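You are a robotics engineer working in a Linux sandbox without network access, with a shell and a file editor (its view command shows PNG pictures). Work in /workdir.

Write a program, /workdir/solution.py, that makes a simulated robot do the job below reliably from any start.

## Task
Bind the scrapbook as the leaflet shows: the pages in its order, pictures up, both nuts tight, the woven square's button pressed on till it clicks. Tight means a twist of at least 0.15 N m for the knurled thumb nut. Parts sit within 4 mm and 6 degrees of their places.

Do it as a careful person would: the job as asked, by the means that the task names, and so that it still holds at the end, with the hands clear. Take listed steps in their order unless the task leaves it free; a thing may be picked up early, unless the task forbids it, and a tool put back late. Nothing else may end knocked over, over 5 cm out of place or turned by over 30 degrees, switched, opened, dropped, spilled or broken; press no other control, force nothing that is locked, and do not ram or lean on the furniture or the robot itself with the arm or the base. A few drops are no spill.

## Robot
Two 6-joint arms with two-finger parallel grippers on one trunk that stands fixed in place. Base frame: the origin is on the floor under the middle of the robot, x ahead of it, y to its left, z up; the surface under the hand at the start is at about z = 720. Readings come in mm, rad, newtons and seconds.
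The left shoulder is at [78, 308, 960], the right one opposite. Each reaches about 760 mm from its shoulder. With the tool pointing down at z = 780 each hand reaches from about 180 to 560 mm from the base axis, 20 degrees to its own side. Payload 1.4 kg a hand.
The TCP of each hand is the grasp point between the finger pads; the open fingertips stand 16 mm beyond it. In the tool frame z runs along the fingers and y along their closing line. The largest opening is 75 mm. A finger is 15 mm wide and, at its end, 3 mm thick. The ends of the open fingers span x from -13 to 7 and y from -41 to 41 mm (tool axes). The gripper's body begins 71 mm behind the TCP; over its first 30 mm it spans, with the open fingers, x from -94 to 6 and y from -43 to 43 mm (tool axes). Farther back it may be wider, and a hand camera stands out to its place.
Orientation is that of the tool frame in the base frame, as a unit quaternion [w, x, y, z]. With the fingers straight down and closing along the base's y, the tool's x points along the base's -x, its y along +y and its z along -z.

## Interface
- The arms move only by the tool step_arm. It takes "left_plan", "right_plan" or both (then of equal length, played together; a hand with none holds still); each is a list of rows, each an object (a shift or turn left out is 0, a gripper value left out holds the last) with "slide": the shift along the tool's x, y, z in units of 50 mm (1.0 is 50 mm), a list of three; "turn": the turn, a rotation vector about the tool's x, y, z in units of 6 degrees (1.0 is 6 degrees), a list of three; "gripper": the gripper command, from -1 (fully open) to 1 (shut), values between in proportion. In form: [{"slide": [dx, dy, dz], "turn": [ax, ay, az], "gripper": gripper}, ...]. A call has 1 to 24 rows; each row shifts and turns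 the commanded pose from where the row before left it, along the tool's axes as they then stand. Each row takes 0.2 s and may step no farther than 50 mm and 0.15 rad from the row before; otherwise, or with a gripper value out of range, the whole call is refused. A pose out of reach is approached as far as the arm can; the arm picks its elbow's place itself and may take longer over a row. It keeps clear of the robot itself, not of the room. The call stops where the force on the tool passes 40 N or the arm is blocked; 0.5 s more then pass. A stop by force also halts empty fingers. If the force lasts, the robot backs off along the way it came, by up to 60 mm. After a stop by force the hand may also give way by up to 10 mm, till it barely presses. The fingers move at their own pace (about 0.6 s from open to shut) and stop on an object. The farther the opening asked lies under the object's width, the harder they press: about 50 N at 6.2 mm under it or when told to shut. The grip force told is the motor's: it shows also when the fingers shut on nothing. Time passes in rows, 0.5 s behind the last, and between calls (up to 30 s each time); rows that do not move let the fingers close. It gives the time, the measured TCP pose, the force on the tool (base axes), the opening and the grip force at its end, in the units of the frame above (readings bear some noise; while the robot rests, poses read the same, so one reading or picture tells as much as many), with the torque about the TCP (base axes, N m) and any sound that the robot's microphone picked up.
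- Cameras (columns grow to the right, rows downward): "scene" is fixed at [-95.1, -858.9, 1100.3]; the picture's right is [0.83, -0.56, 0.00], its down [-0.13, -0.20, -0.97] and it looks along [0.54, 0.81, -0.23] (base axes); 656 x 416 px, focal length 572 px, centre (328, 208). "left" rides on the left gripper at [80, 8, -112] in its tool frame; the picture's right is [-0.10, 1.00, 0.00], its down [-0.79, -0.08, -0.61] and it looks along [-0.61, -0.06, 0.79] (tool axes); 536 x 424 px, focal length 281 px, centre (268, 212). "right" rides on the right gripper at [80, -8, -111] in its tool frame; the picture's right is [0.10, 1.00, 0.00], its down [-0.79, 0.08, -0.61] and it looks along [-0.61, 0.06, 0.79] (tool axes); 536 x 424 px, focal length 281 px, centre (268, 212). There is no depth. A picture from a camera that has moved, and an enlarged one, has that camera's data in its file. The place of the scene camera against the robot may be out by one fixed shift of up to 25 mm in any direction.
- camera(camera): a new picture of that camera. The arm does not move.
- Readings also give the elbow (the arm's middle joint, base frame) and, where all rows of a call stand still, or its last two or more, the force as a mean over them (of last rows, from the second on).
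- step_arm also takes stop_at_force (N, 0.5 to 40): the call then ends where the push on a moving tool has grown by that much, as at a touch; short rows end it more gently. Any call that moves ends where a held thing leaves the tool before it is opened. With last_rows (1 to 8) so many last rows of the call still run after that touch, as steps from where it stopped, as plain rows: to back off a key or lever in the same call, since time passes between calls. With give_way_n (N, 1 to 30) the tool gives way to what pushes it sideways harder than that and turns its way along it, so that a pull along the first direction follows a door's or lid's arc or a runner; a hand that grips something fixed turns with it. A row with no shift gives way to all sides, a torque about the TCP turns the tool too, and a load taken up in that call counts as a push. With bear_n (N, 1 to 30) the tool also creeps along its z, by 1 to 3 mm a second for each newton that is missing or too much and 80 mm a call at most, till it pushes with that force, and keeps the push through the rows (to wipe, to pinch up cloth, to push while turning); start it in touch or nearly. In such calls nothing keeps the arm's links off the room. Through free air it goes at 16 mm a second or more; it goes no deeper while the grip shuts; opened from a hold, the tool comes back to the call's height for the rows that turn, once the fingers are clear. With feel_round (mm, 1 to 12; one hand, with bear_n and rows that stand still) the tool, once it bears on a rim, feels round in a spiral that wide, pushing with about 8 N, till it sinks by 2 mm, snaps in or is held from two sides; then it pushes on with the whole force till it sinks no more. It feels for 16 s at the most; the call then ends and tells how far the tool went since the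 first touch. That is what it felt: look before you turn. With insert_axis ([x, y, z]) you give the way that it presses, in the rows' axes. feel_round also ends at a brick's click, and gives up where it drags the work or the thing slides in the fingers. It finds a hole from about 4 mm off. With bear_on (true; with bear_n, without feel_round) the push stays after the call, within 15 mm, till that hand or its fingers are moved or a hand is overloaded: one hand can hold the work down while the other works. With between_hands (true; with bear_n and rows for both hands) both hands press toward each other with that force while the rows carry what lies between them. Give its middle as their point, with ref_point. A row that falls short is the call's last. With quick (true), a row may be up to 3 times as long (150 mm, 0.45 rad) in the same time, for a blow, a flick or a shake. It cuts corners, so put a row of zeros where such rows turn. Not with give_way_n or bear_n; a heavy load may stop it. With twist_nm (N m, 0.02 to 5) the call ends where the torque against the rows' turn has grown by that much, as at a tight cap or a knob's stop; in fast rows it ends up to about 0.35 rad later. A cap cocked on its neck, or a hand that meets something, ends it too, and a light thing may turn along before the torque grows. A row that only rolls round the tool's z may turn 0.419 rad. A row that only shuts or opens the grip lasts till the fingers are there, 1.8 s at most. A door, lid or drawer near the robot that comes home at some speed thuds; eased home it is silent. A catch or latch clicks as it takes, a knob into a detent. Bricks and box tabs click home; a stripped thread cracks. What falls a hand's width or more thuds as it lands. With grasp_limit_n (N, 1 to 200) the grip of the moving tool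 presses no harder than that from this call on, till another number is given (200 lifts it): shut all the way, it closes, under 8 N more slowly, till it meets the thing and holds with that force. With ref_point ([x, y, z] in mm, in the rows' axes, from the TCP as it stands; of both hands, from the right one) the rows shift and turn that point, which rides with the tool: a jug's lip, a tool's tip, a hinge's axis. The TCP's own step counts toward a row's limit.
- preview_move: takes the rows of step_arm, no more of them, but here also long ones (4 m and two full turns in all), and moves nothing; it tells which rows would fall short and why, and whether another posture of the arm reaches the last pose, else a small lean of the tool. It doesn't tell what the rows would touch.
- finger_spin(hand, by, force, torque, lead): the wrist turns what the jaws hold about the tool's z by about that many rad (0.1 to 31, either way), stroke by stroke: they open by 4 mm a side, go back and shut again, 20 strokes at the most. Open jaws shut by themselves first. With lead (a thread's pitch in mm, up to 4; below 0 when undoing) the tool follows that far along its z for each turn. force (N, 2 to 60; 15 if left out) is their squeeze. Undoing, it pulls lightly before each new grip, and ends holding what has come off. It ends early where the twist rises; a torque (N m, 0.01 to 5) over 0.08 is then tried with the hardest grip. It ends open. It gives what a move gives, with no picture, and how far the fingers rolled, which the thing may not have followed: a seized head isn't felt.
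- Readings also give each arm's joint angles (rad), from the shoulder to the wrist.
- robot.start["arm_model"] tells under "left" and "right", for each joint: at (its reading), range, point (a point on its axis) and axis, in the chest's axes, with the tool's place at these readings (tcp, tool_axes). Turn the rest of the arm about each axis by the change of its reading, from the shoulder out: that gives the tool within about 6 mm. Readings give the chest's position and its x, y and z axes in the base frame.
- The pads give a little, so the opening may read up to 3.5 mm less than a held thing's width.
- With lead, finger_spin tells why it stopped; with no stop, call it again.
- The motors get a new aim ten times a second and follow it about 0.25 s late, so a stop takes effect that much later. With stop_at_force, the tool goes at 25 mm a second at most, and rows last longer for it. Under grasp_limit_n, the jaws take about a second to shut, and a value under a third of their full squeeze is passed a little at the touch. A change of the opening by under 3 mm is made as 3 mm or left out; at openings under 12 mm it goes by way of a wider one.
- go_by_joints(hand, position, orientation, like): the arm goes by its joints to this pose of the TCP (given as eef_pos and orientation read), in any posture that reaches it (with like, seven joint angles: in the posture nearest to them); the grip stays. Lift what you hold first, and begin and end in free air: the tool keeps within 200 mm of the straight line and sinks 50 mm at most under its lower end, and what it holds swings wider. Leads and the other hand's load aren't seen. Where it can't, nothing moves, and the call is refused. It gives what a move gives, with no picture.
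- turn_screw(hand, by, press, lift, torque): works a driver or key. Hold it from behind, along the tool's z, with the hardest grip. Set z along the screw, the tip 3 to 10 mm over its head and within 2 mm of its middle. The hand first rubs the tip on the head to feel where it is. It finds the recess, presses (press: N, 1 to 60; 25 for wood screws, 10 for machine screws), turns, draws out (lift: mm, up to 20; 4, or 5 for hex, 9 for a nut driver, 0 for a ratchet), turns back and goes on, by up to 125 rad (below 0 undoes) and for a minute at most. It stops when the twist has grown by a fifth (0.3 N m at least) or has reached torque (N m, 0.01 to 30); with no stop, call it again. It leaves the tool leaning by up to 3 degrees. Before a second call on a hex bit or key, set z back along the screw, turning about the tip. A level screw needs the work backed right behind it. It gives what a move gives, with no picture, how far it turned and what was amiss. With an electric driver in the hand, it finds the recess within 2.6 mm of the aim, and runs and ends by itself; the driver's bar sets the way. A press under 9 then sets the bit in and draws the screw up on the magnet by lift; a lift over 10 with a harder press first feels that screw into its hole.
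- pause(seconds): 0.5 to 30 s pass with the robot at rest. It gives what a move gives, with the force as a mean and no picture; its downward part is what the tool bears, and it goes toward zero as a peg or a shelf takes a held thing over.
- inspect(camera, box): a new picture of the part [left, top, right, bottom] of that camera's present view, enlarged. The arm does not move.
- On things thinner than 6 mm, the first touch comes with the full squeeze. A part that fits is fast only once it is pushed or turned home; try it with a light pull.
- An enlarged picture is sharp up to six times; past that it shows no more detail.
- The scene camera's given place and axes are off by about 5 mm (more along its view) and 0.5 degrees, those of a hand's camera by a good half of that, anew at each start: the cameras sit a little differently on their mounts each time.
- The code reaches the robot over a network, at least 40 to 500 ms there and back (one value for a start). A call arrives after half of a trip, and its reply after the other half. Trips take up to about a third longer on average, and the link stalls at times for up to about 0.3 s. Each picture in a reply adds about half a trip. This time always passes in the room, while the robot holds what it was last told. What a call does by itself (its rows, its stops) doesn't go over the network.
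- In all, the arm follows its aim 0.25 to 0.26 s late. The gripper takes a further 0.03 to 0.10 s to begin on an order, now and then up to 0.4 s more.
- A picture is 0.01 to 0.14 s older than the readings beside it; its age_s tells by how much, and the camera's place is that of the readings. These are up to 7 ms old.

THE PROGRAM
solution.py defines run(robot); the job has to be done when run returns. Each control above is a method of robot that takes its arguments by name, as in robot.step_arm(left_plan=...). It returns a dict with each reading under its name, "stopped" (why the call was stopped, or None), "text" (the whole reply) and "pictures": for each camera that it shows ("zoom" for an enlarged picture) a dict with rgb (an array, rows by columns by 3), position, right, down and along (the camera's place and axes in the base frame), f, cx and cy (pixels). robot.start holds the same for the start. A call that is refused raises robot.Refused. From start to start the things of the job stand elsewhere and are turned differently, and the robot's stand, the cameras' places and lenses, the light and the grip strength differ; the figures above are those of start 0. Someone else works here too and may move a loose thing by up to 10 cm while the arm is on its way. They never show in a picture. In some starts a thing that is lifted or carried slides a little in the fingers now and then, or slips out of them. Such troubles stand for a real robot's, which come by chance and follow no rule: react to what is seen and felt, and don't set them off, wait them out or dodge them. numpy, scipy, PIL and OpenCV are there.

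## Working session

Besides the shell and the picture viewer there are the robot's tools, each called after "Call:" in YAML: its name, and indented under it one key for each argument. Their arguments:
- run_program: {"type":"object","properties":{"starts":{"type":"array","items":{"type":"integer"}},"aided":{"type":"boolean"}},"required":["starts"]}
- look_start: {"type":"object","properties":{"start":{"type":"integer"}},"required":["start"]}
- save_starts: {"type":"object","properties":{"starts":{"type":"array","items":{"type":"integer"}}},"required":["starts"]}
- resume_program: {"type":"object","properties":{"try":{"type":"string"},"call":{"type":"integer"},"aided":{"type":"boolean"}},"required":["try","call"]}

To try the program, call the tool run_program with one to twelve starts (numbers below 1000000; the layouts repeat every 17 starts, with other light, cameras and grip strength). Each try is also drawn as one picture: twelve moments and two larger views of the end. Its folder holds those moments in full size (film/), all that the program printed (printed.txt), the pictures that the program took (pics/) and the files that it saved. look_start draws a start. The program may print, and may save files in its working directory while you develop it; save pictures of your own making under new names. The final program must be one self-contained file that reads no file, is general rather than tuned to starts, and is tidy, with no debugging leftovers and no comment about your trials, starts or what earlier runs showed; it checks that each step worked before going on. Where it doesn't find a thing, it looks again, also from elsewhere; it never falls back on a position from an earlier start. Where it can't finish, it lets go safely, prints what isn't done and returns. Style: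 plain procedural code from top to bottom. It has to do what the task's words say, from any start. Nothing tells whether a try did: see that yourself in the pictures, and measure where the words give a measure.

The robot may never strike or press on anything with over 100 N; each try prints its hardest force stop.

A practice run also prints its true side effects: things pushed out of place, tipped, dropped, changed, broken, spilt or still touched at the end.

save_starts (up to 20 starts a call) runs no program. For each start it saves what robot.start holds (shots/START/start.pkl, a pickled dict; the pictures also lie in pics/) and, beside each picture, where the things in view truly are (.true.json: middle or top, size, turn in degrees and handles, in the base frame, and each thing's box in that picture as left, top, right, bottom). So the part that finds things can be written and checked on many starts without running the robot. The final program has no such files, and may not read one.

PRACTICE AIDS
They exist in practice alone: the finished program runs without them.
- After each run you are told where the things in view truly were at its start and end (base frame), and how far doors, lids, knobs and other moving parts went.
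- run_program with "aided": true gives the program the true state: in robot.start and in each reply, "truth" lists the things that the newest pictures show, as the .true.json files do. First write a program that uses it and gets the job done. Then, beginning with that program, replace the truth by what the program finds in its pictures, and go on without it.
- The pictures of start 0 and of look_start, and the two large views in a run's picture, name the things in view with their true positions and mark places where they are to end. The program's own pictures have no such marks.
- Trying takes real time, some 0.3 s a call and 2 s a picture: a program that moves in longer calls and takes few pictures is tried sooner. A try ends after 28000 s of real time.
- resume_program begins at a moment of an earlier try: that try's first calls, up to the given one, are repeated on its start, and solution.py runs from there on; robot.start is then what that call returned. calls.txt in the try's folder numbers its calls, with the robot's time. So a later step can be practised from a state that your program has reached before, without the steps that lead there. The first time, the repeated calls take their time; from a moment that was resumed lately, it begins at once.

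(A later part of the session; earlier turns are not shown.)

View /tmp/m.png

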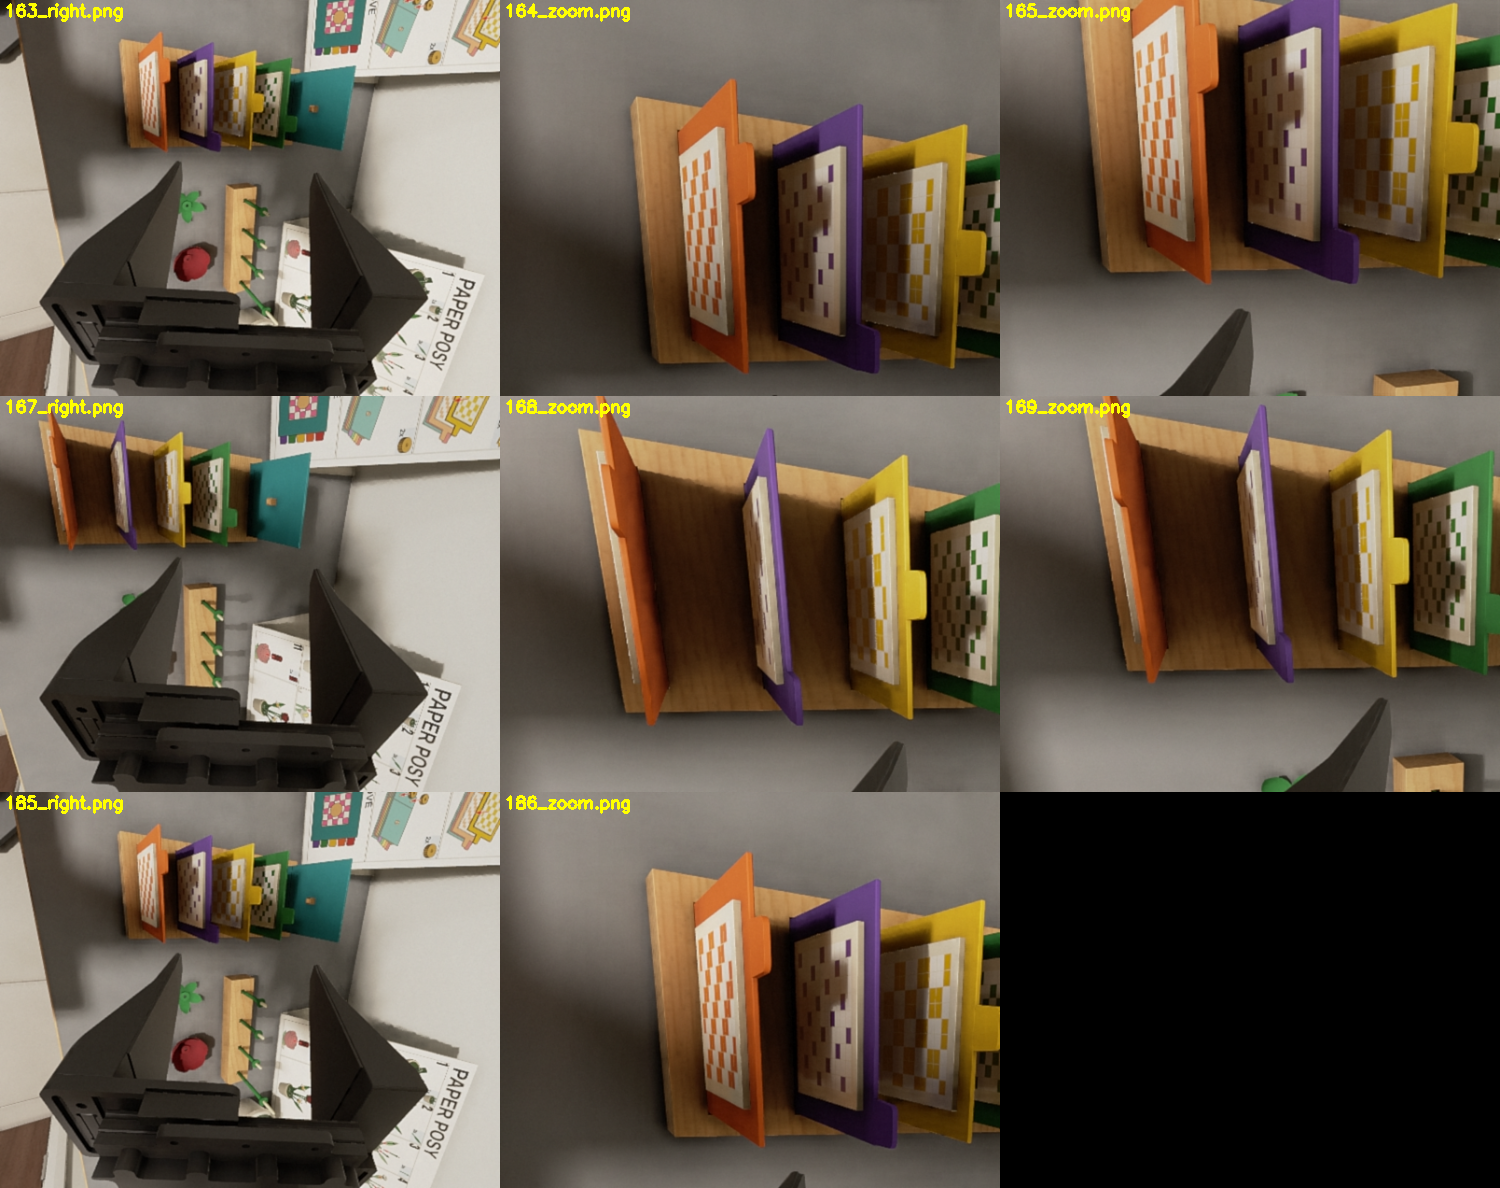

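```bash
cd /workdir && cat > solution.py <<'EOF'
open('/workdir/cks.txt').close()
def run(robot):
    s = robot.start
    print(s['time'], s.get('stopped'), s['right_eef_pos'], s['right_contact_force'], s['right_grip_width'])
EOF
for c in red orange yellow green purple cover; do echo "$c: $(grep -h " $c score" runs/036_start*/notes.txt runs/034_start*/notes.txt runs/038_start*/notes.txt | grep -v stray | awk '{printf "%s/%s@%s ", $5,$7,$8=="["?$9:$8}' | tr -d '[')"; done
```

```text
red: 0.95/0.81@73.59 0.98/0.81@73.6 0.97/0.81@72.76 0.97/0.81@73.74 1.00/0.81@74. 0.99/0.81@72.88 0.88/0.81@74.25 0.94/0.79@72.47 0.94/0.81@72.97 1.00/0.81@73.55 0.95/0.81@75.1 0.91/0.81@72.65 0.99/0.81@73.86 0.99/0.81@72.31 0.97/0.81@74.45 0.99/0.81@74.52 0.93/0.78@72.84 0.99/0.81@73.68 0.91/0.79@71.83 0.89/0.79@72.26 0.99/0.81@73.87 0.98/0.81@73.65 1.00/0.81@73.53 0.90/0.81@73.16 0.94/0.81@73.46 0.98/0.81@73.57 0.98/0.81@73.09 0.96/0.79@73. 
orange: 0.58/0.31@-113.28 0.57/0.14@-115.18 0.52/0.27@-60.59 0.52/0.24@-25.4 0.58/0.31@-132.32 0.54/0.71@-95.13 0.50/0.38@-114.14 0.47/0.71@-94.52 0.53/0.65@-94.83 0.65/0.72@-94.88 0.48/0.18@-80.94 0.47/0.69@-93.98 0.76/0.73@-94.95 0.50/0.60@-94.88 0.47/0.27@-82.26 0.45/0.18@-40.24 0.72/0.21@-58.1 0.64/0.36@-58.55 0.70/0.81@-95.89 0.44/0.22@-107.32 0.43/0.65@-95.48 0.54/0.71@-94.76 0.56/0.31@-112.21 0.54/0.26@-85.96 0.53/0.39@-27.87 0.52/0.18@-61.97 0.56/0.31@-131.79 0.56/0.78@-93.16 0.46/0.60@-95.69 0.62/0.67@-93.89 0.80/0.77@-95.48 0.65/0.31@-61.24 0.59/0.44@-91.86 0.62/0.78@-93.73 0.54/0.69@-93.94 0.44/0.64@-94.87 0.53/0.77@-94.05 0.45/0.24@-108.63 0.43/0.38@-109.43 0.67/0.22@-58.03 0.64/0.37@-58.22 0.64/0.78@-95.41 0.54/0.27@-107.97 0.46/0.28@-82.35 0.62/0.77@-94.32 0.56/0.76@-93.53 0.53/0.69@-94.88 0.64/0.75@-95.19 0.51/0.34@-27.44 0.44/0.28@-30.54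 0.74/0.52@-114.1 0.40/0.31@-49.71 0.51/0.31@-26.84 0.44/0.24@-30.89 0.49/0.45@-114.04 0.41/0.50@-102.71 0.42/0.31@-49.75 0.52/0.23@-27.38 0.44/0.27@-33.29 0.68/0.52@-114.17 0.54/0.32@-27.02 0.44/0.24@-33.87 0.61/0.48@-113.86 0.42/0.35@-50.01 0.53/0.29@-28.89 0.45/0.18@-33.49 0.48/0.46@-114.45 0.53/0.29@-28.16 0.44/0.27@-31.01 0.64/0.48@-113.77 0.50/0.31@-26.93 0.47/0.39@-28.67 0.68/0.49@-114.1 0.52/0.37@-27.84 0.41/0.28@-30.84 0.43/0.54@-102.69 0.65/0.69@-94.72 
yellow: 0.62/0.74@-10.63 0.66/0.76@-10.78 0.58/0.79@-11.61 0.70/0.77@-10.92 0.67/0.73@-10.52 0.78/0.77@-11.38 0.57/0.73@-11.01 0.62/0.79@-10.9 0.73/0.81@-10.99 0.64/0.77@-11.46 0.63/0.76@-9.17 0.62/0.79@-11.86 0.67/0.78@-10.4 0.77/0.73@-12.11 0.44/0.23@-12.9 0.43/0.60@-11.29 0.67/0.79@-10.31 0.64/0.81@-10.39 0.74/0.79@-10.5 0.69/0.79@-10.7 0.67/0.79@-10.47 0.72/0.78@-9.81 0.67/0.76@-10.88 0.72/0.74@-11.92 0.42/0.32@-47.92 0.49/0.29@-44.13 0.43/0.24@-44.9 0.46/0.31@-45.29 0.43/0.32@-46.03 0.44/0.28@-43.86 0.40/0.26@-44.46 0.44/0.29@-45.19 0.46/0.32@-45.55 0.41/0.24@-35.7 0.52/0.28@-44.05 0.42/0.23@-44.47 0.41/0.33@-43.06 0.42/0.31@-47.78 0.56/0.17@-43.79 0.49/0.12@-45.25 0.45/0.29@-45.46 0.42/0.29@-47.93 0.49/0.24@-43.58 0.41/0.14@-44.36 0.43/0.29@-45.37 0.42/0.28@-48.01 0.47/0.21@-43.36 0.42/0.17@-44.38 0.42/0.32@-45.5 0.42/0.29@-47.78 0.49/0.23@-43.68 0.46/0.12@-44.15 0.45/0.32@-45.4 0.42/0.28@-45.45 0.47/0.20@-43.23 0.42/0.13@-43.7 0.45/0.31@-45.4 
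green: 0.90/0.81@30.89 0.83/0.79@31.39 0.75/0.79@31.14 0.91/0.77@31.48 0.90/0.81@31.97 0.87/0.77@31.25 0.67/0.79@32.48 0.81/0.81@30.14 0.93/0.81@30.05 0.84/0.79@31.31 0.94/0.81@32.55 0.74/0.78@31.42 0.89/0.79@31.53 0.91/0.81@30.65 0.71/0.81@31.92 0.83/0.81@31.85 0.87/0.81@30.41 0.92/0.81@31.21 0.87/0.81@30.09 0.84/0.81@30.14 0.91/0.81@31.91 0.78/0.81@31.55 
purple: 0.99/0.81@-52.6 1.00/0.81@-52.62 0.98/0.77@-53.56 0.99/0.81@-51.43 1.00/0.81@-51.69 0.97/0.81@-52.65 0.99/0.81@-52.45 0.99/0.79@-52.86 0.99/0.78@-53.27 1.00/0.81@-52.97 0.93/0.81@-51.09 0.97/0.79@-53.54 1.00/0.81@-51.72 1.00/0.81@-53.38 1.00/0.79@-52.8 0.95/0.81@-51.77 1.00/0.79@-52.49 1.00/0.81@-52.36 1.00/0.81@-53.06 0.98/0.77@-53.19 0.99/0.81@-51.73 0.97/0.79@-52.09 
cover: 0.68/0.65@116.71 0.90/0.90@-2.73 0.64/0.54@117.2 0.94/0.93@0.07 0.70/0.63@118.1 0.95/0.93@-5.4 0.58/0.57@117.85 0.91/0.93@3.73 0.58/0.54@116.85 0.99/0.93@-2.22 0.61/0.65@116.55 0.99/0.77@0.26 0.64/0.65@118.85 0.99/0.93@-1.8 0.62/0.65@116.99 0.90/0.92@0.36 0.71/0.65@116.53 0.95/0.93@0.49 0.62/0.52@116.27 0.98/0.93@1.08 0.75/0.65@117.22 0.88/0.91@0.65 0.68/0.59@117.37 0.92/0.93@-5.08 0.59/0.54@117.04 0.98/0.93@-0.47 0.58/0.65@116.46 0.93/0.92@4.11 0.62/0.65@117.56 0.91/0.82@-2.83 0.73/0.64@117.41 1.00/0.93@1.38 0.67/0.65@116.74 0.98/0.93@-1.03 0.72/0.65@117.3 1.00/0.93@-2.78 0.65/0.65@117.55 0.98/0.79@-3.02 0.68/0.65@116.95 0.95/0.93@1.42 0.64/0.62@118.09 1.00/0.93@-4.09 0.59/0.53@117.25 0.92/0.92@1.38 
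```

Call:
resume_program:
  try: "041_start144"
  call: 147
  aided: true

```text
start 144: the program ran to its end; ended at 267 s after 0 calls; force stops 1, the hardest at 42 N; side effects: sb page1 is still touched; picture: runs/042_start144/film.png
truly, at the start (base frame, mm): red scrapbook page middle [516.0, -308.0, 797.0], turned 180.0 degrees; spine spacer middle [485.0, 220.0, 735.0], turned -91.0 degrees; orange scrapbook page middle [348.0, -308.0, 797.0], turned 180.0 degrees; spine spacer middle [485.0, 176.0, 735.0], turned -90.0 degrees; yellow scrapbook page middle [432.0, -308.0, 797.0], turned 180.0 degrees; spine spacer middle [485.0, 132.0, 735.0], turned -89.0 degrees; green scrapbook page middle [474.0, -308.0, 797.0], turned -180.0 degrees; spine spacer middle [485.0, 88.0, 735.0], turned -91.0 degrees; purple scrapbook page middle [390.0, -308.0, 797.0], turned -180.0 degrees; spine spacer middle [485.0, 44.0, 735.0], turned -90.0 degrees; scrapbook front cover middle [555.0, -308.0, 792.0], turned 180.0 degrees; woven square middle [370.0, 197.0, 737.0], turned -86.0 degrees; wooden button middle [299.0, 124.0, 725.0], turned -170.0 degrees; knurled thumb nut middle [463.0, 259.0, 726.0], turned 29.0 degrees; knurled thumb nut middle [307.0, -38.0, 726.0], turned -162.0 degrees; yellow bead middle [330.0, -513.0, 727.0], turned 0.0 degrees
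truly, at the end (base frame, mm): red scrapbook page middle [446.0, -93.0, 742.0], turned -89.0 degrees; spine spacer middle [485.0, 220.0, 735.0], turned -91.0 degrees; orange scrapbook page middle [349.0, -308.0, 798.0], turned -44.0 degrees; spine spacer middle [444.0, -32.0, 743.0], turned -90.0 degrees; yellow scrapbook page middle [432.0, -308.0, 797.0], turned 180.0 degrees; spine spacer middle [485.0, 132.0, 735.0], turned -89.0 degrees; green scrapbook page middle [474.0, -308.0, 797.0], turned -180.0 degrees; spine spacer middle [485.0, 88.0, 735.0], turned -91.0 degrees; purple scrapbook page middle [390.0, -308.0, 797.0], turned -180.0 degrees; spine spacer middle [485.0, 44.0, 735.0], turned -90.0 degrees; woven square middle [370.0, 197.0, 737.0], turned -86.0 degrees; wooden button middle [299.0, 124.0, 725.0], turned -170.0 degrees; knurled thumb nut middle [463.0, 259.0, 726.0], turned 29.0 degrees; knurled thumb nut middle [307.0, -38.0, 726.0], turned -162.0 degrees; scrapbook back cover middle [445.0, -83.0, 756.0], turned -90.0 degrees; yellow bead middle [330.0, -513.0, 727.0], turned 0.0 degrees
267.2 stopped in row 9 (right hand): the force on the tool passed its limit at 42 N (the readings are from after the stop); the commanded pose is now the measured one [335.2, -331.6, 866.3] [-0.2, -0.3, 1.2] 21.8
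```

```bash
cd /workdir && cp final_041.py solution.py
```

```text
(no output)
```

```bash
cd /workdir && cmp solution.py final_041.py && echo same; wc -l solution.py; ls; ls runs | tail -30
```

```text
same
2014 solution.py
__pycache__
an1.py
an10.py
an11.py
an12.py
an13.py
an14.py
an15.py
an16.py
an17.py
an18.py
an19.py
an2.py
an20.py
an21.py
an22.py
an23.py
an24.py
an25.py
an26.py
an27.py
an28.py
an29.py
an3.py
an30.py
an31.py
an32.py
an33.py
an34.py
an35.py
an36.py
an37.py
an38.py
an39.py
an4.py
an5.py
an6.py
an7.py
an8.py
an9.py
base.py
chk.py
cks.txt
dips.py
ed.py
fin.py
final_041.py
kin.py
mk.sh
mkdev.sh
mont.py
obs1.pkl
off.py
pics
plot.py
runs
search1.py
search2.py
search3.py
shots
solution.py
src
src_bak_0131
src_bak_034
src_bak_0350
src_bak_036
src_bak_041
src_bak_1630
start0
t1.py
t2.py
v1.py
v2.py
x1.py
x10.py
x11.py
x12.py
x13.py
x14.py
x15.py
x16.py
x17.py
x18.py
x19.py
x2.py
x20.py
x3.py
x4.py
x5.py
x6.py
x7.py
x8.py
x9.py
036_start139
036_start140
036_start141
036_start143
036_start145
036_start148
036_start152
037_start1
037_start12
037_start5
037_start8
038_start0
038_start12
038_start16
038_start3
038_start4
038_start5
039_start152
040_start133
041_start142
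041_start144
041_start146
041_start147
041_start149
041_start150
041_start151
041_start153
041_start154
041_start169
042_start144
```

```bash
cd /workdir && cat src/s5_parts.py
```

```text
# ---------------------------------------------------------------- the parts and where to look for them

# A part's frame lies on its underside, midway between its holes or in its middle, with the book's axes once bound.
PAGES = ("red", "orange", "yellow", "green", "purple")
FORE_EDGE = -114.4
UPRIGHT = turn(z=90) @ turn(x=-90)  # how pages stand in the rack: holes down, picture toward the robot


def holes(colour, top):
    return [disc(colour, -6.6, top, 0, hole, 24) for hole in HOLES]


def page_shape(colour):
    tab = 36 - 18 * PAGES.index(colour)
    block = oblong(colour, (66.2, 79.7), 2, 5, (0, -64))
    block.normals *= -1
    return [portion(oblong(colour, (90, 125.1), 2, 0, (0, FORE_EDGE + 62.55)),
                    lambda x, y: (y > FORE_EDGE + 1) | (abs(x - tab) > 10)),
            portion(oblong(colour, (16, 18), 2, 0, (tab, FORE_EDGE - 9), 3, 2), lambda x, y: y < FORE_EDGE - 1),
            block, *holes(colour, 2)]


SHAPES = {
    **{colour: page_shape(colour) for colour in PAGES},
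    "cover": [oblong("teal", (96, 133), 3, 0, (0, -SPINE[1, 3])), *holes("teal", 3)],
    "spacer": [oblong("grey", (90, 16), 3, 0, spacing=2), oblong(None, (90, 16), 3, 3, spacing=2),
               *(disc("grey", -6.6, 3, 3, hole, 32) for hole in HOLES)],
    "nut": [disc("brass", 25, 12, 3, count=20), disc("brass", -5.4, 12, 12, count=12),
            disc(None, 25, 12, 3), disc(None, 25, 12, 12), disc(None, -5.4, 12, 12, count=40)],
    "square": [oblong("pink", (10.4, 10.4), 3, 3, (10.4 * i, 10.4 * j), 1.5, 4)
               for i, j in product(range(-2, 3), repeat=2) if (i + j) % 2 == 0 and (i or j)],
    "button": [disc("wood", 24.4, 9.1, 0), disc(None, 24.4, 9.1, 9.1, count=24)]}
ROUND = ("nut", "button")
# views that together cover the free table round the book, in the book's frame
TABLE_SPOTS = ((-105, -30), (105, -50), (-105, 130), (110, 130), (-100, 290), (150, 290), (260, 300), (0, -125),
               (-180, -130))


def points_of(shape):
    return np.vstack([part.points for part in shape])


def around(shape, pose, border=8.0):
    """The corners of a box round a shape."""
    points = points_of(shape)
    return placed(pose, list(product(*zip(points.min(0) - border, points.max(0) + border))))


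def find_in_rack(kind):
    """The pose of a page or of the front cover in the rack, or None."""
    shape = [portion(part, lambda x, y: y < -90) for part in SHAPES[kind][:2]] if kind in PAGES else SHAPES[kind][:1]
    poses = grid(world.book @ shift(z=-1), np.arange(-140, 150, 1.5), np.arange(-245, -204, 2), pose=UPRIGHT)
    views = [(-10, (-150, 0, 230)), (60, (-150, 0, 230)), (-80, (-150, 0, 230)), (0, (-110, -90, 230))]
    for x, offset in views if kind in PAGES else [(110, (-220, 0, 150)), *views]:
        if not look("right", placed(world.book, [[x, -270, 110], [x, -180, 110]]), np.array(offset)):
            continue
        for pose, score in peaks(poses, scan(shape, poses, take("right")), 0.4)[:2]:
            close = take("right", around(shape, pose))
            pose, share = fit(shape, pose, [close], (5, 1.5, 5, 2, 2, 1), 4)
            note(kind, "score %.2f share %.2f" % (score, share), (inv(world.book) @ pose)[:3, 3])
            if share > 0.45:
                return pose
    return None


def look_down(x, y):
    """Brings a camera over a spot of the table, given in the book's frame. Gives its hand, or None."""
    ring = placed(world.book @ shift(x, y), np.c_[circle(50, 8), np.zeros(8)])
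    hands = sorted(HANDS, key=lambda hand: norm(world.arms[hand].points[1] - ring.mean(0)))
    return next((hand for hand in hands if look(hand, ring, np.array([-40, 0, 260]))), None)


def find_lying(kind, poses, spots, least):
    """The pose of a part that lies level in one of the poses, looked for over these spots; or None."""
    shape = SHAPES[kind]
    for spot in spots:
        hand = look_down(*spot)
        if hand is None:
            continue
        for pose, score in peaks(poses, scan(shape, poses, take(hand)), 0.5)[:4]:
            close = take(hand, around(shape, pose, 15))
            pose, share = fit(shape, line_up(shape, pose, close, 5), [close], (5, 5, 1.5, 0.5, 0.5, 5), 2)
            note(kind, "score %.2f share %.2f" % (score, share), gap(world.book, pose) * [1, 1, 1, 57, 57, 57])
            if share > least:
                return level(pose)
    return None


def likeliest_first(spots):
    """Spots to look at: where a part was lost, that spot and then the nearest."""
    if world.astray is None:
        return spots
    lost = placed(inv(world.book), world.astray)[:2]
    return [lost, *sorted(spots, key=lambda spot: norm(spot - lost))]


def find_loose(kind):
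    """The pose of a nut or of the button on the table or, once it was lost, also on the book or the rack; or None."""
    poses = [grid(world.book @ shift(z=-BOOK_HEIGHT), np.arange(-270, 350, 2), np.arange(-270, 370, 2))]
    if world.astray is not None:
        poses += [grid(world.book @ shift(z=world.stack + 1), np.arange(-44, 45, 2), np.arange(-62, 63, 2)),
                  on_peg(8)[None],
                  grid(world.book @ shift(0, -225, RACK_TOP), np.arange(-116, 125, 2), np.arange(-54, 55, 2))]
    poses = np.vstack(poses)
    poses = poses[clearance(poses[:, :3, 3] + [0, 0, 10]) > 6]
    return find_lying(kind, poses, likeliest_first(TABLE_SPOTS), 0.73 if kind == "nut" else 0.63)
```

```bash
cd /workdir && ls src && cat off.py && cat src/dev.py && cat fin.py && cat chk.py
```

```text
dev.py
inject.py
s1_core.py
s2_plan.py
s3_vision.py
s4_calib.py
s5_parts.py
s6_hold.py
s7_pages.py
s8_nuts.py
s9_top.py
s9a_stray.py
s9b_job.py
t_cal.py
t_cover.py
t_drift.py
t_drop.py
t_flip.py
t_full.py
t_motion.py
t_nut.py
t_page.py
t_push.py
t_rdrop.py
t_tumble.py
import sys,pickle,numpy as np
from types import SimpleNamespace
def load(files,start=13):
    g={}
    exec(''.join(open('/workdir/src/'+f).read() for f in files),g)
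    st=pickle.load(open('/workdir/shots/%d/start.pkl'%start,'rb'))
    w=g['world']; w.robot=SimpleNamespace(start=st,go_by_joints=lambda **k:st,Refused=KeyError); w.reading=st; w.arms={h:g['make_arm'](h) for h in g['HANDS']}
    np.set_printoptions(precision=2,suppress=True,linewidth=200)
    return g
import cv2
def pic(folder,n):
    d=pickle.load(open('%s/p%03d.pkl'%(folder,n),'rb')); p=SimpleNamespace(**d)
    p.rgb=np.float32(cv2.imread('%s/p%03d.png'%(folder,n))[...,::-1]); p.open=np.float32(np.unpackbits(d['open'])[:d['shape'][0]*d['shape'][1]].reshape(d['shape'])); return p
def lib(start=13):
    import glob,os
    return load([os.path.basename(f) for f in sorted(glob.glob('/workdir/src/s[0-9]*_*.py'))],start)
def state(g,folder,name='cal'):
    d,start,_,_=pickle.load(open('%s/ck_%s.pkl'%(folder,name),'rb')); vars(g['world']).update(d); g['world'].robot=SimpleNamespace(start=start); return g['world']
def overlay(g,p,shape,pose,reach=1.0,im=None):
    im=np.uint8(np.clip(p.rgb,0,255))[...,::-1].copy() if im is None else im
    for part in shape:
        P,A,F,C=g['trace'](part,pose,p,reach)
        for u,v,c in zip(g['project'](p,P),g['project'](p,P+A*F[:,None]),C):
            cv2.circle(im,tuple(np.int32((u-.5)*16).tolist()),12,(255,255,255),-1,cv2.LINE_AA,4)
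            if c>.3: cv2.circle(im,tuple(np.int32((v-.5)*16).tolist()),12,(0,0,255),-1,cv2.LINE_AA,4)
    return im
def rect(g,p,pose,xr,yr,res=0.2):
    xs=np.arange(xr[0],xr[1],res)+res/2; ys=np.arange(yr[1],yr[0],-res)-res/2
    X,Y=np.meshgrid(xs,ys); P=g['placed'](pose,np.stack([X,Y,0*X],-1)); uv=g['project'](p,P)
    return g['pixels_at'](p.rgb,uv),g['pixels_at'](p.open,uv)
def ruled(im,xr,yr,res=0.2,stepmm=10):
    im=np.uint8(np.clip(im,0,255))[...,::-1].copy()
    for x in range(int(np.ceil(xr[0]/stepmm))*stepmm,int(xr[1]),stepmm):
        u=int(round((x-xr[0])/res)); cv2.line(im,(u,0),(u,8),(255,255,255),1); cv2.putText(im,str(x),(u-8,20),0,.35,(255,255,255),1)
        for y in range(int(np.ceil(yr[0]/stepmm))*stepmm,int(yr[1]),stepmm):
            v=int(round((yr[1]-y)/res)); cv2.circle(im,(u,v),1,(255,255,255),-1)
    for y in range(int(np.ceil(yr[0]/stepmm))*stepmm,int(yr[1]),stepmm):
        v=int(round((yr[1]-y)/res)); cv2.putText(im,str(y),(2,v+4),0,.35,(255,255,255),1)
    return im
def recal(g,f):
    """old dataset -> new calibration"""
    w=state(g,f); old=w.book; S=[]; w.reading=w.robot.start
    for h in g['HANDS']:
        a=w.arms[h]; a.base=np.eye(4); a.offsets=a.errors[:6]; a.give=a.errors[6:9]; a.lens=g['step'](a.errors[9:])
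    import glob
    P=[pic(f,n+1) for n in range(len(glob.glob(f+'/p*.pkl')))]
    for p in P[:-16]:
        if p.f<400: continue
        p.pose=g['true_camera'](p.hand,p.read); B,sh=g['fit']([g['BACK_COVER']],old,[p],(5,5,5,2,2,2),4); B,sh=g['fit'](g['BOOK'],B,[p],(15,15,15,4,4,4),2.5)
        if sh>.5: S.append((p.hand,p.read,np.linalg.inv(p.pose)@B))
    w.errors=np.zeros(42); g['calibrate'](S)
    for p in P: p.pose=g['true_camera'](p.hand,p.read)
    print(f,len(S),w.book[:3,3],g['heading'](w.book),np.sqrt((w.misses**2).mean(0)))
    return w,P
def show(ims,cols,out='/tmp/m.png',size=(536,424)):
    ims=[cv2.resize(i if i.dtype==np.uint8 else np.uint8(np.clip(i,0,255))[...,::-1],size) for i in ims]
    while len(ims)%cols: ims.append(0*ims[0])
    cv2.imwrite(out,np.vstack([np.hstack(ims[i:i+cols]) for i in range(0,len(ims),cols)]))
def bundle(g,model,v,S,P,its=4,reach=1.2,spread=(8,8,8,3,3,3)):
    """fit dimensions v of model(v) to pictures S with poses P"""
    v=np.array(v,float); outline=g['outline']
    for it in range(its):
        sh=model(v); A=[];b=[]; alt=[model(v+1e-3*np.eye(len(v))[j]) for j in range(len(v))]; shares=[]
        for i,p in enumerate(S):
            P[i],share=g['fit'](sh,P[i],[p],spread,reach); shares.append(share); rows=[];F=[];C=[]
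            for k,part in enumerate(sh):
                pts,ac=outline(part,P[i],p.pose[:3,3]); t=g['trace'](part,P[i],p,reach)
                if not len(t[0]): continue
                idx=[np.abs(pts-q).sum(1).argmin() for q in t[0]]
                d=[((outline(m[k],P[i],p.pose[:3,3])[0]-pts)*ac).sum(1)[idx]/1e-3 if len(m[k].points)==len(pts) else np.zeros(len(idx)) for m in alt]
                rows.append(np.c_[np.array(d).T,t[1],np.cross(t[0]-P[i][:3,3],t[1])]);F.append(t[2]);C.append(t[3])
            R=np.vstack(rows);F=np.concatenate(F);C=np.concatenate(C); w=np.sqrt(C/(1+(F/(reach/2))**2)**2)
            R=R*w[:,None];F=F*w; Q,_=np.linalg.qr(R[:,-6:]); A.append(R[:,:-6]-Q@(Q.T@R[:,:-6])); b.append(F-Q@(Q.T@F))
        A=np.vstack(A);b=np.concatenate(b); v=v+np.linalg.solve(A.T@A+.3*np.eye(len(v)),A.T@b)
    print(v,'rms %.3f share %.2f'%(b.std(),np.mean(shares))); return v
# ---- development hooks (not part of the final program)
import pickle, os, time as _time
np.set_printoptions(precision=2, suppress=True, linewidth=200)
DEV = SimpleNamespace(calls=0, pics=0, keep=True)
_take = take
def take(hand, around=None):
    p = _take(hand, around); DEV.pics += 1; p.n = DEV.pics
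    if DEV.keep:
        cv2.imwrite('p%03d.png' % p.n, np.uint8(np.clip(p.rgb, 0, 255))[..., ::-1])
        pickle.dump(dict({k: v for k, v in vars(p).items() if k not in ('rgb', 'open')}, open=np.packbits(p.open > .5), shape=p.open.shape,
                         reading={k: v for k, v in world.reading.items() if k not in ('pictures', 'text', 'arm_model')}, truth=DEV.truth), open('p%03d.pkl' % p.n, 'wb'))
    return p
class Counted:
    def __init__(s, r): s._r = r; s.start = r.start; s.Refused = r.Refused; DEV.truth = r.start.get('truth')
    def __getattr__(s, k):
        f = getattr(s._r, k)
        def g(**kw):
            DEV.calls += 1; o = f(**kw)
            if 'truth' in o and k in ('camera', 'inspect'): DEV.truth = o['truth']
            return o
        return g
_fit = fit
def fit(shape, pose, pictures, spread, reach):
    out = _fit(shape, pose, pictures, spread, reach)
    if DEV.keep and hasattr(pictures[0], 'n'):
        pickle.dump((shape, pose, [p.pose for p in pictures], spread, reach, out), open('f%03d.pkl' % pictures[0].n, 'wb'))
    return out
_calibrate = calibrate
def calibrate(s):
    world.sightings = s; _calibrate(s)
DEV.log = []
_send = send
def send(hand, aims, opening=None, **options):
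    ok = _send(hand, aims, opening, **options); r = world.reading; q = motor_angles(hand)
    if ok: DEV.log.append((hand, world.arms[hand].aim.copy(), q, jacobian(hand, q)[1], r[hand + '_contact_force'], r[hand + '_torque'], r['time']))
    return ok
def checkpoint(name):
    d = {k: v for k, v in vars(world).items() if k != 'robot'}
    pickle.dump((d, world.robot.start, DEV.calls, DEV.pics), open('ck_%s.pkl' % name, 'wb'))
    pickle.dump(DEV.log, open('log.pkl', 'wb'))
    note('checkpoint', name, 'call', DEV.calls)
def restore(robot, path):
    d, start, DEV.calls, DEV.pics = pickle.load(open(path, 'rb'))
    vars(world).update(d); world.robot = Counted(robot); world.robot.start = start
def note(*a):
    with open('notes.txt', 'a') as f: print('%4.0f p%03d' % (world.reading['time'], DEV.pics), *a, file=f)

def resume(robot):
    import glob
    now = robot.start
    best = None
    for line in open('/workdir/cks.txt'):
        path = line.strip()
        d = pickle.load(open(path, 'rb'))[0]['reading']
        cost = abs(d["time"] - now["time"]) / 50 + 1e4 * (os.getcwd().split("_")[-1] + "/" not in path) + sum(norm(np.subtract(d[h + '_eef_pos'], now[h + '_eef_pos'])) for h in HANDS)
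        if not best or cost < best[0]: best = cost, path
    print('resume', best, now['time'])
    restore(robot, best[1])
    return best[1]
import glob,re,ast
text=''.join(open(f).read() for f in sorted(glob.glob('/workdir/src/s[0-9]*_*.py')))
text=re.sub(r'(?m)^ *(if .*: )?note\(.*\)\n','',text)
text=text.replace('for pose, score in peaks','for pose, _ in peaks').rstrip()+'\n'
ast.parse(text); assert not re.search(r'\bnote\(|DEV|pickle|open\(',text)
open('/workdir/solution.py','w').write(text)
import ast,sys,builtins
src=open(sys.argv[1] if len(sys.argv)>1 else 'solution.py').read(); t=ast.parse(src)
defined=set(dir(builtins)); used={}
for n in ast.walk(t):
    if isinstance(n,(ast.FunctionDef,ast.ClassDef)): defined.add(n.name)
    elif isinstance(n,ast.arg): defined.add(n.arg)
    elif isinstance(n,ast.alias): defined.add((n.asname or n.name).split('.')[0])
    elif isinstance(n,ast.ExceptHandler) and n.name: defined.add(n.name)
    elif isinstance(n,ast.Name):
        if isinstance(n.ctx,ast.Load): used[n.id]=used.get(n.id,0)+1
        else: defined.add(n.id)
print('undefined',set(used)-defined)
top=[n.name for n in t.body if isinstance(n,ast.FunctionDef)]+[x.id for n in t.body if isinstance(n,ast.Assign) for x in n.targets if isinstance(x,ast.Name)]
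print('unused',[x for x in top if x not in used])
```

```bash
cd /workdir && cat src/s3*.py
```

```text
# ---------------------------------------------------------------- pictures

# hue and its tolerance in degrees, and the least saturation
COLOURS = {"teal": (180, 24, 0.3), "wood": (36, 13, 0.2), "brass": (42, 13, 0.45), "thread": (40, 16, 0.3),
           "pink": (322, 35, 0.13), "red": (359, 13, 0.45), "orange": (26, 12, 0.42), "yellow": (49, 13, 0.35),
           "green": (118, 35, 0.25), "purple": (267, 25, 0.25)}


def likeness(rgb, colour):
    """From 0 to 1: how well white-balanced pixels fit a colour of the kit."""
    hue, saturation, value = np.moveaxis(cv2.cvtColor(np.float32(rgb), cv2.COLOR_RGB2HSV), -1, 0)
    lit = np.clip((value - 12) / 15, 0, 1)
    if colour == "grey":
        return lit * np.clip((0.24 - saturation) / 0.1, 0, 1)
    middle, tolerance, least = COLOURS[colour]
    off = np.abs((hue - middle + 180) % 360 - 180)
    return lit * np.clip(3 - 2.5 * off / tolerance, 0, 1) * np.clip(0.5 + (saturation - least) / 0.12, 0, 1)


def white_balance(rgb):
    """Gains that make the room's greys grey."""
    pixels, gains = rgb[::4, ::4].reshape(-1, 3).astype(float), np.ones(3)
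    pixels = pixels[(pixels.min(1) > 40) & (pixels.max(1) < 235)]
    for spread in (0.35, 0.2, 0.12):
        even = pixels * gains
        greys = pixels[np.ptp(even, axis=1) < spread * even.max(1)]
        if len(greys) > 100:
            gains = 1 / np.median(greys / greys.mean(1, keepdims=True), axis=0)
    return gains


def true_camera(hand, read):
    """The true pose of a hand's camera at these joint readings."""
    arm = world.arms[hand]
    return tool_at(hand, read + joint_errors(hand, read)) @ arm.mount @ arm.lens


def take(hand, around=None):
    """A picture of a hand's camera: all that it sees, or enlarged to the points `around`."""
    arm, angles = world.arms[hand], motor_angles(hand)
    if around is None:
        shot = world.robot.camera(camera=hand)["pictures"][hand]
        arm.balance = white_balance(shot["rgb"])
    else:
        whole = world.robot.start["pictures"][hand]
        size = np.array(whole["rgb"].shape[1::-1])
        lens = SimpleNamespace(pose=true_camera(hand, angles), f=whole["f"], centre=[whole["cx"], whole["cy"]])
        pixels = project(lens, around)
        span = size * np.clip((np.ptp(pixels, axis=0) / size).max(), 1 / 5, 1)
        corner = np.clip((pixels.min(0) + pixels.max(0) - span) / 2, 0, size - span)
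        box = [int(edge) for edge in (*corner, *(corner + span))]
        shot = world.robot.inspect(camera=hand, box=box)["pictures"]["zoom"]
    read = solve(hand, arm.base @ read_camera(shot) @ inv(arm.mount), angles, True)
    picture = SimpleNamespace(hand=hand, read=read, pose=true_camera(hand, read), f=shot["f"],
                              centre=[shot["cx"], shot["cy"]], rgb=np.float32(shot["rgb"] * arm.balance))
    picture.open = unhidden(picture)
    return picture


def project(picture, points):
    local = (points - picture.pose[:3, 3]) @ picture.pose[:3, :3]
    return picture.f * local[..., :2] / np.maximum(local[..., 2:], 1) + picture.centre


def on_plane(picture, pixels, height):
    """The points at this height that pixels show."""
    rays = np.c_[(pixels - np.array(picture.centre)) / picture.f, np.ones(len(pixels))] @ picture.pose[:3, :3].T
    return picture.pose[:3, 3] + rays * (height - picture.pose[2, 3]) / np.minimum(rays[:, 2:], -0.05)


def pixels_at(image, places):
    """An image's values at a table of places; nought outside it."""
    places = np.float32(np.clip(places - 0.5, -9, 9999))
    return cv2.remap(image, places[..., 0], places[..., 1], cv2.INTER_LINEAR)


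def unhidden(picture):
    """1 where the robot doesn't hide the view."""
    mask = np.ones(picture.rgb.shape[:2], np.float32)
    for hand in HANDS:
        spheres = arm_spheres(hand, joints(hand), width(hand))
        fingers = spheres[:2 * len(FINGER)].reshape(2, -1, 4)
        for group in [*fingers, *spheres[2 * len(FINGER):, None]]:
            depth = (group[:, :3] - picture.pose[:3, 3]) @ picture.pose[:3, 2]
            if (depth > group[:, 3] + 15).all():
                ring = circle(1, 10) @ picture.pose[:3, :2].T
                rim = project(picture, group[:, None, :3] + group[:, None, 3:] * ring).reshape(-1, 2)
                cv2.fillConvexPoly(mask, cv2.convexHull(np.int32(np.clip(rim, -3e4, 3e4))), 0)
    return mask


# ---------------------------------------------------------------- shapes and their fit to pictures

def circle(radius, count):
    angles = (np.arange(count) + 0.5) * 2 * np.pi / count
    return radius * np.c_[np.cos(angles), np.sin(angles)]


def edge(colour, points, normals, top, bottom, contrast=0.03):
    """Points along the rim of a flat part between two heights, with the directions that lead out of the part."""
    count = len(points)
    return SimpleNamespace(colour=colour, points=np.c_[points, np.full(count, top)], contrast=contrast,
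                           normals=np.c_[normals, np.zeros(count)], depth=top - bottom, radii=None)


def rod(colour, diameter, top, bottom, middle):
    """The two flanks of an upright rod."""
    heights = np.repeat(np.arange(bottom, top, 0.75), 2)
    return SimpleNamespace(colour=colour, points=np.c_[np.tile(middle, (len(heights), 1)), heights], contrast=0.03,
                           radii=np.resize([diameter / 2, -diameter / 2], len(heights)))


def portion(part, keep):
    """Those points of a rim for which keep(x, y) holds."""
    chosen = keep(*part.points[:, :2].T)
    return SimpleNamespace(**{**vars(part), "points": part.points[chosen], "normals": part.normals[chosen]})


def oblong(colour, size, top, bottom, middle=(0, 0), corner=2.0, spacing=3.0):
    points, normals = [], []
    for axis, side in product((0, 1), (-1, 1)):
        reach = size[1 - axis] / 2 - corner
        for along in np.linspace(-reach, reach, int(2 * reach / spacing) + 2):
            points.append(np.roll([side * size[axis] / 2, along], axis) + middle)
            normals.append(np.roll([side, 0], axis))
    return edge(colour, points, normals, top, bottom)


def disc(colour, diameter, top, bottom, middle=(0, 0), count=48, contrast=0.03):
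    """The rim of a disc or, with a diameter below nought, of a hole."""
    return edge(colour, circle(diameter / 2, count) + middle, circle(1, count), top, bottom, contrast)


def outline(part, pose, eye):
    """The points of a part that bound it as seen from `eye`, and the ways across that outline."""
    points, up = placed(pose, part.points), pose[:3, 2]
    if part.radii is not None:
        across = np.cross(points - eye, up) * part.radii[:, None]
        across /= norm(across, axis=1, keepdims=True)
        return points + across * np.abs(part.radii)[:, None], across
    normals = part.normals @ pose[:3, :3].T
    across = np.cross(points - eye, np.cross(up, normals))
    across *= np.sign((across * normals).sum(1, keepdims=True) + 1e-9) / norm(across, axis=1, keepdims=True)
    return points - np.outer(across @ up < 0, up) * part.depth, across


def profiles(part, pose, picture, reach):
    """How clearly a picture shows a part's outline, up to `reach` mm beside each point of it that may be seen.

    Gives the points, the ways across the outline, the offsets along these ways and a table of clearness.
    """
    points, across = outline(part, pose, picture.pose[:3, 3])
    rays = points - picture.pose[:3, 3]
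    pixel = max(np.median(rays @ picture.pose[:3, 2]), 40) / picture.f
    half = int(reach / pixel) + 6
    spots = points[:, None] + across[:, None] * (np.arange(-half, half + 1) * pixel)[:, None]
    along = pixel * np.cross(across, rays / norm(rays, axis=1, keepdims=True))[:, None]
    strips = [pixels_at(picture.rgb, project(picture, spots + side * along)) for side in (-1.3, 0, 1.3)]
    profile = cv2.blur(np.mean(strips, axis=0), (2, 1), anchor=(0, 0))[:, :-1]
    seen = pixels_at(picture.open, project(picture, spots))[:, :-1] > 0.9
    slope = norm(np.diff(profile, axis=1), axis=2) / (profile[:, 1:].max(2) + profile[:, :-1].max(2) + 40)
    clear = slope[:, 3:-3] * seen[:, 1:-6] * seen[:, 6:-1]
    if part.colour in COLOURS:
        like = cv2.blur(likeness(profile, part.colour), (3, 1))
        clear *= like[:, 1:-6] * (1 - 0.85 * like[:, 6:-1])
    keep = seen[:, half - 3] & seen[:, half + 2]
    return points[keep], across[keep], np.arange(4 - half, half - 3) * pixel, clear[keep], slope[keep]


def trace(part, pose, picture, reach):
    """For each point of a part's outline: the point, the way across, where along it the outline shows, how clearly."""
    points, across, offsets, clear, slope = profiles(part, pose, picture, reach)
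    pixel = offsets[1] - offsets[0]
    best = (clear * np.exp(-0.5 * (offsets / (reach + 2 * pixel)) ** 2)).argmax(1)
    rows = np.arange(len(best))
    near = slope[rows[:, None], best[:, None] + 3 + np.arange(-2, 3)] ** 2 + 1e-12
    found = offsets[best] + pixel * (near @ np.arange(-2, 3)) / near.sum(1)
    return points, across, found, np.clip(clear[rows, best] / part.contrast, 0, 1)


def line_up(shape, pose, picture, reach):
    """The pose shifted across the view, by up to `reach` mm, to where the whole outline shows best."""
    ray = placed(pose, shape[0].points.mean(0)) - picture.pose[:3, 3]
    steps = np.array(list(product(np.linspace(-reach, reach, 61), repeat=2)))
    shifts = steps[norm(steps, axis=1) <= reach] @ np.linalg.svd(ray[None])[2][1:]
    scores = np.zeros(len(shifts))
    for part in shape:
        _, across, offsets, clear, _ = profiles(part, pose, picture, reach + 1)
        if len(clear):
            pixel = offsets[1] - offsets[0]
            clear = cv2.GaussianBlur(np.float32(clear / (clear + 0.03)), (0, 1), max(0.3, reach / 20) / pixel)
            columns = np.clip(np.rint((across @ shifts.T - offsets[0]) / pixel).astype(int), 0, len(offsets) - 1)
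            scores += np.take_along_axis(clear, columns, 1).sum(0)
    return shift(*shifts[scores.argmax()]) @ pose


def fit(shape, pose, pictures, spread, reach):
    """Fits a shape's pose to its outline in the pictures.

    `spread` tells how far the pose may be off in each of its own six directions (mm, degrees). Gives the pose and
    the share of the outline that bears it out.
    """
    weights = 1 / np.r_[spread[:3], np.radians(spread[3:])] ** 2
    guess = pose
    for reach in np.geomspace(reach, 0.8, 5):
        traces = [trace(part, pose, picture, reach) for part in shape for picture in pictures]
        points, across, found, clear = (np.concatenate(column) for column in zip(*traces))
        slopes = np.c_[across @ pose[:3, :3], np.cross(points - pose[:3, 3], across) @ pose[:3, :3]]
        away, change = gap(np.eye(4), inv(guess) @ pose), np.zeros(6)
        for scale in np.geomspace(reach, reach / 4, 5):
            trust = 4 * clear / (1 + ((found - slopes @ change) / scale) ** 2) ** 2
            change = np.linalg.solve(slopes.T * trust @ slopes + np.diag(weights),
                                     slopes.T * trust @ found - weights * away)
        pose = pose @ step(change)
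    return pose, ((clear > 0.3) & (np.abs(found - slopes @ change) < 0.6)).sum() / (len(found) + 15)


def grid(origin, xs, ys, yaws=(0,), pose=np.eye(4)):
    """Poses of a part that stands like `pose`, shifted and turned in the frame `origin`."""
    turned = np.array([turn(z=yaw) @ pose for yaw in yaws])
    poses = np.tile(turned, (len(xs) * len(ys), 1, 1))
    poses[:, :2, 3] += np.repeat(list(product(xs, ys)), len(yaws), axis=0)
    return origin @ poses


def scan(shape, poses, picture, inset=1.5):
    """From 0 to 1 for each pose: how well the picture shows the shape there."""
    rgb, shape = cv2.blur(picture.rgb, (2, 2)), [part for part in shape if part.colour]
    colours = {part.colour for part in shape}
    layers = {colour: np.dstack([rgb, likeness(rgb, colour)]) for colour in colours}
    scores = np.zeros(len(poses))
    middles = project(picture, poses[:, :3, :3] @ shape[0].points.mean(0) + poses[:, :3, 3])
    half = np.array(rgb.shape[1::-1]) / 2
    in_view = np.flatnonzero((np.abs(middles - half) < half + 30).all(1))
    for chosen in np.array_split(in_view, len(in_view) // 20000 + 1) if len(in_view) else []:
        total, seen, count = 0, 0, 0
        for part in shape:
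            every = slice(None, None, max(1, len(part.points) // 20))
            points, normals = part.points[every], inset * part.normals[every]
            places = [project(picture, spots @ poses[chosen, :3, :3].swapaxes(1, 2) + poses[chosen, None, :3, 3])
                      for spots in (points - normals, points + normals, points + normals - [0, 0, part.depth])]
            inner, *outers = (pixels_at(layers[part.colour], spots) for spots in places)
            contrast = np.max([np.clip(12 * norm(inner[..., :3] - outer[..., :3], axis=2)
                                       / (inner[..., :3].max(2) + outer[..., :3].max(2) + 40), 0, 1)
                               * (1 - 0.7 * outer[..., 3] * (part.colour != "grey")) for outer in outers], axis=0)
            visible = pixels_at(picture.open, places[0]) * pixels_at(picture.open, places[1])
            total += (inner[..., 3] * contrast * visible).sum(1)
            seen += visible.sum(1)
            count += len(points)
        scores[chosen] = total / np.maximum(seen, 0.75 * count)
    return scores


def peaks(poses, scores, least, spacing=12):
    """The best poses that lie apart from each other, with their scores."""
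    found = []
    for index in np.argsort(-scores)[:np.count_nonzero(scores > least)]:
        if all(norm(poses[index, :3, 3] - pose[:3, 3]) > spacing for pose, _ in found):
            found.append((poses[index], scores[index]))
    return found
```

```bash
cd /workdir && grep -n "def take_page" -A75 src/*.py | cut -d- -f3- | head -150; grep -n "find_in_rack" src/*.py
```

```text
src/s7_pages.py:117:def take_page(colour):
    """Takes a page out of the rack with the right hand and holds it beside the rack."""
    page = find_in_rack(colour)
    if page is None:
        return False
    page = shift(*page[:3, 3]) @ turn(z=heading(world.book)) @ UPRIGHT
    hold = max(PAGE_GRIPS, key=lambda hold: comfort("right", shift(-25, 0, 30) @ page @ hold))
    foot = placed(inv(hold), [0, 0, 0])
    grasp = within_reach("right", page @ hold, foot, 0.02)
    if not travel("right", solve("right", within_reach("right", shift(z=80) @ grasp)), 22, within=1.5):
        return False
    glide("right", within_reach("right", shift(z=30) @ grasp, least=0.1), 8)
    glide("right", grasp, 6, within=2)
    if not close_on("right", colour, tool("right") @ inv(hold), 5) or not pull_out(foot):
        let_go("right", 22, 60)
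        return False
    swung = about(shift(z=4) @ tool("right"), [0, 0, -166], world.book @ turn(x=36) @ inv(world.book))
    glide("right", within_reach("right", swung), 12)
    return holds("right")


def place_page(hand, colour):
    """Hooks the held page's holes on the posts and lets it slide down."""
    if from_above(hand):
        return place_flat(hand, colour)
    seat = on_spine(TIP, PAGE_TILT) @ shift(y=-0.6)
    worker = np.vstack([arm_spheres(hand, solve(hand, pose, nearest=True), FULL_OPENING)
                        for pose in (holding(hand, seat), laying_down()[0])])
    if not (travel(hand, solve(hand, holding(hand, shift(0, -45, 70) @ seat)))
            and watch(OTHER[hand], worker, placed(seat, points_of(SHAPES[colour])[::5]))
            and thread_on(hand, colour, seat, 6.5)):
        return False
    if norm(gap(holding(hand, seat), tool(hand))[:2]) > 2.5:
        note("  recentre", gap(holding(hand, seat), tool(hand))[:3])
        glide(hand, holding(hand, shift(z=-7) @ seat), 1.5)
    grip(hand, FULL_OPENING)
    world.arms[hand].load = None
    for pose in laying_down():
        glide(hand, pose, 6)
    return True


# ---------------------------------------------------------------- spacers and front cover

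PEG = shift(0, -66, 3)  # the foot of the peg, in the cover's frame
PEG_HEIGHT = 10.0


def best_pinch(hand, poses, below, at=np.eye(4)):
    """Of the ways to pinch a part at its spot `at`, the most upright one that has all its poses well in reach."""
    return max((at @ pinch(tilt, below) for tilt in (10, 15, 20, 25, 30, 35)),
               key=lambda hold: min(comfort(hand, shift(z=40) @ pose @ hold) for pose in poses))


def bring_over(hand, kind, seat):
    """Carries the held part to above its seat, and sets the camera that is to watch it."""
    worker = arm_spheres(hand, solve(hand, holding(hand, seat), nearest=True), width(hand) + 10)
    if world.cover is not None:
        park(OTHER[hand])
    if not travel(hand, solve(hand, holding(hand, shift(z=45) @ seat))):
        return False
    if world.cover is None:
        return watch(OTHER[hand], worker, placed(seat, points_of(SHAPES[kind])[::5]))
    take(hand)
    glide(hand, holding(hand, shift(z=20) @ seat), 6)
    take_bearings(hand)
    return holds(hand)


def place_flat(hand, kind):
    """Threads the held part on the posts, lowers it to the pile and lets it go."""
    seat, rest = on_spine(TIP) @ shift(y=0.5 * (kind == "spacer")), on_spine(world.stack)
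    if not bring_over(hand, kind, seat) or not thread_on(hand, kind, seat, 7):
        return False
    if kind == "spacer":
        glide(hand, holding(hand, shift(z=4.5) @ rest), 3)
src/s5_parts.py:49:def find_in_rack(kind):
src/s7_pages.py:119:    page = find_in_rack(colour)
src/s7_pages.py:218:    cover = find_in_rack("cover")
```

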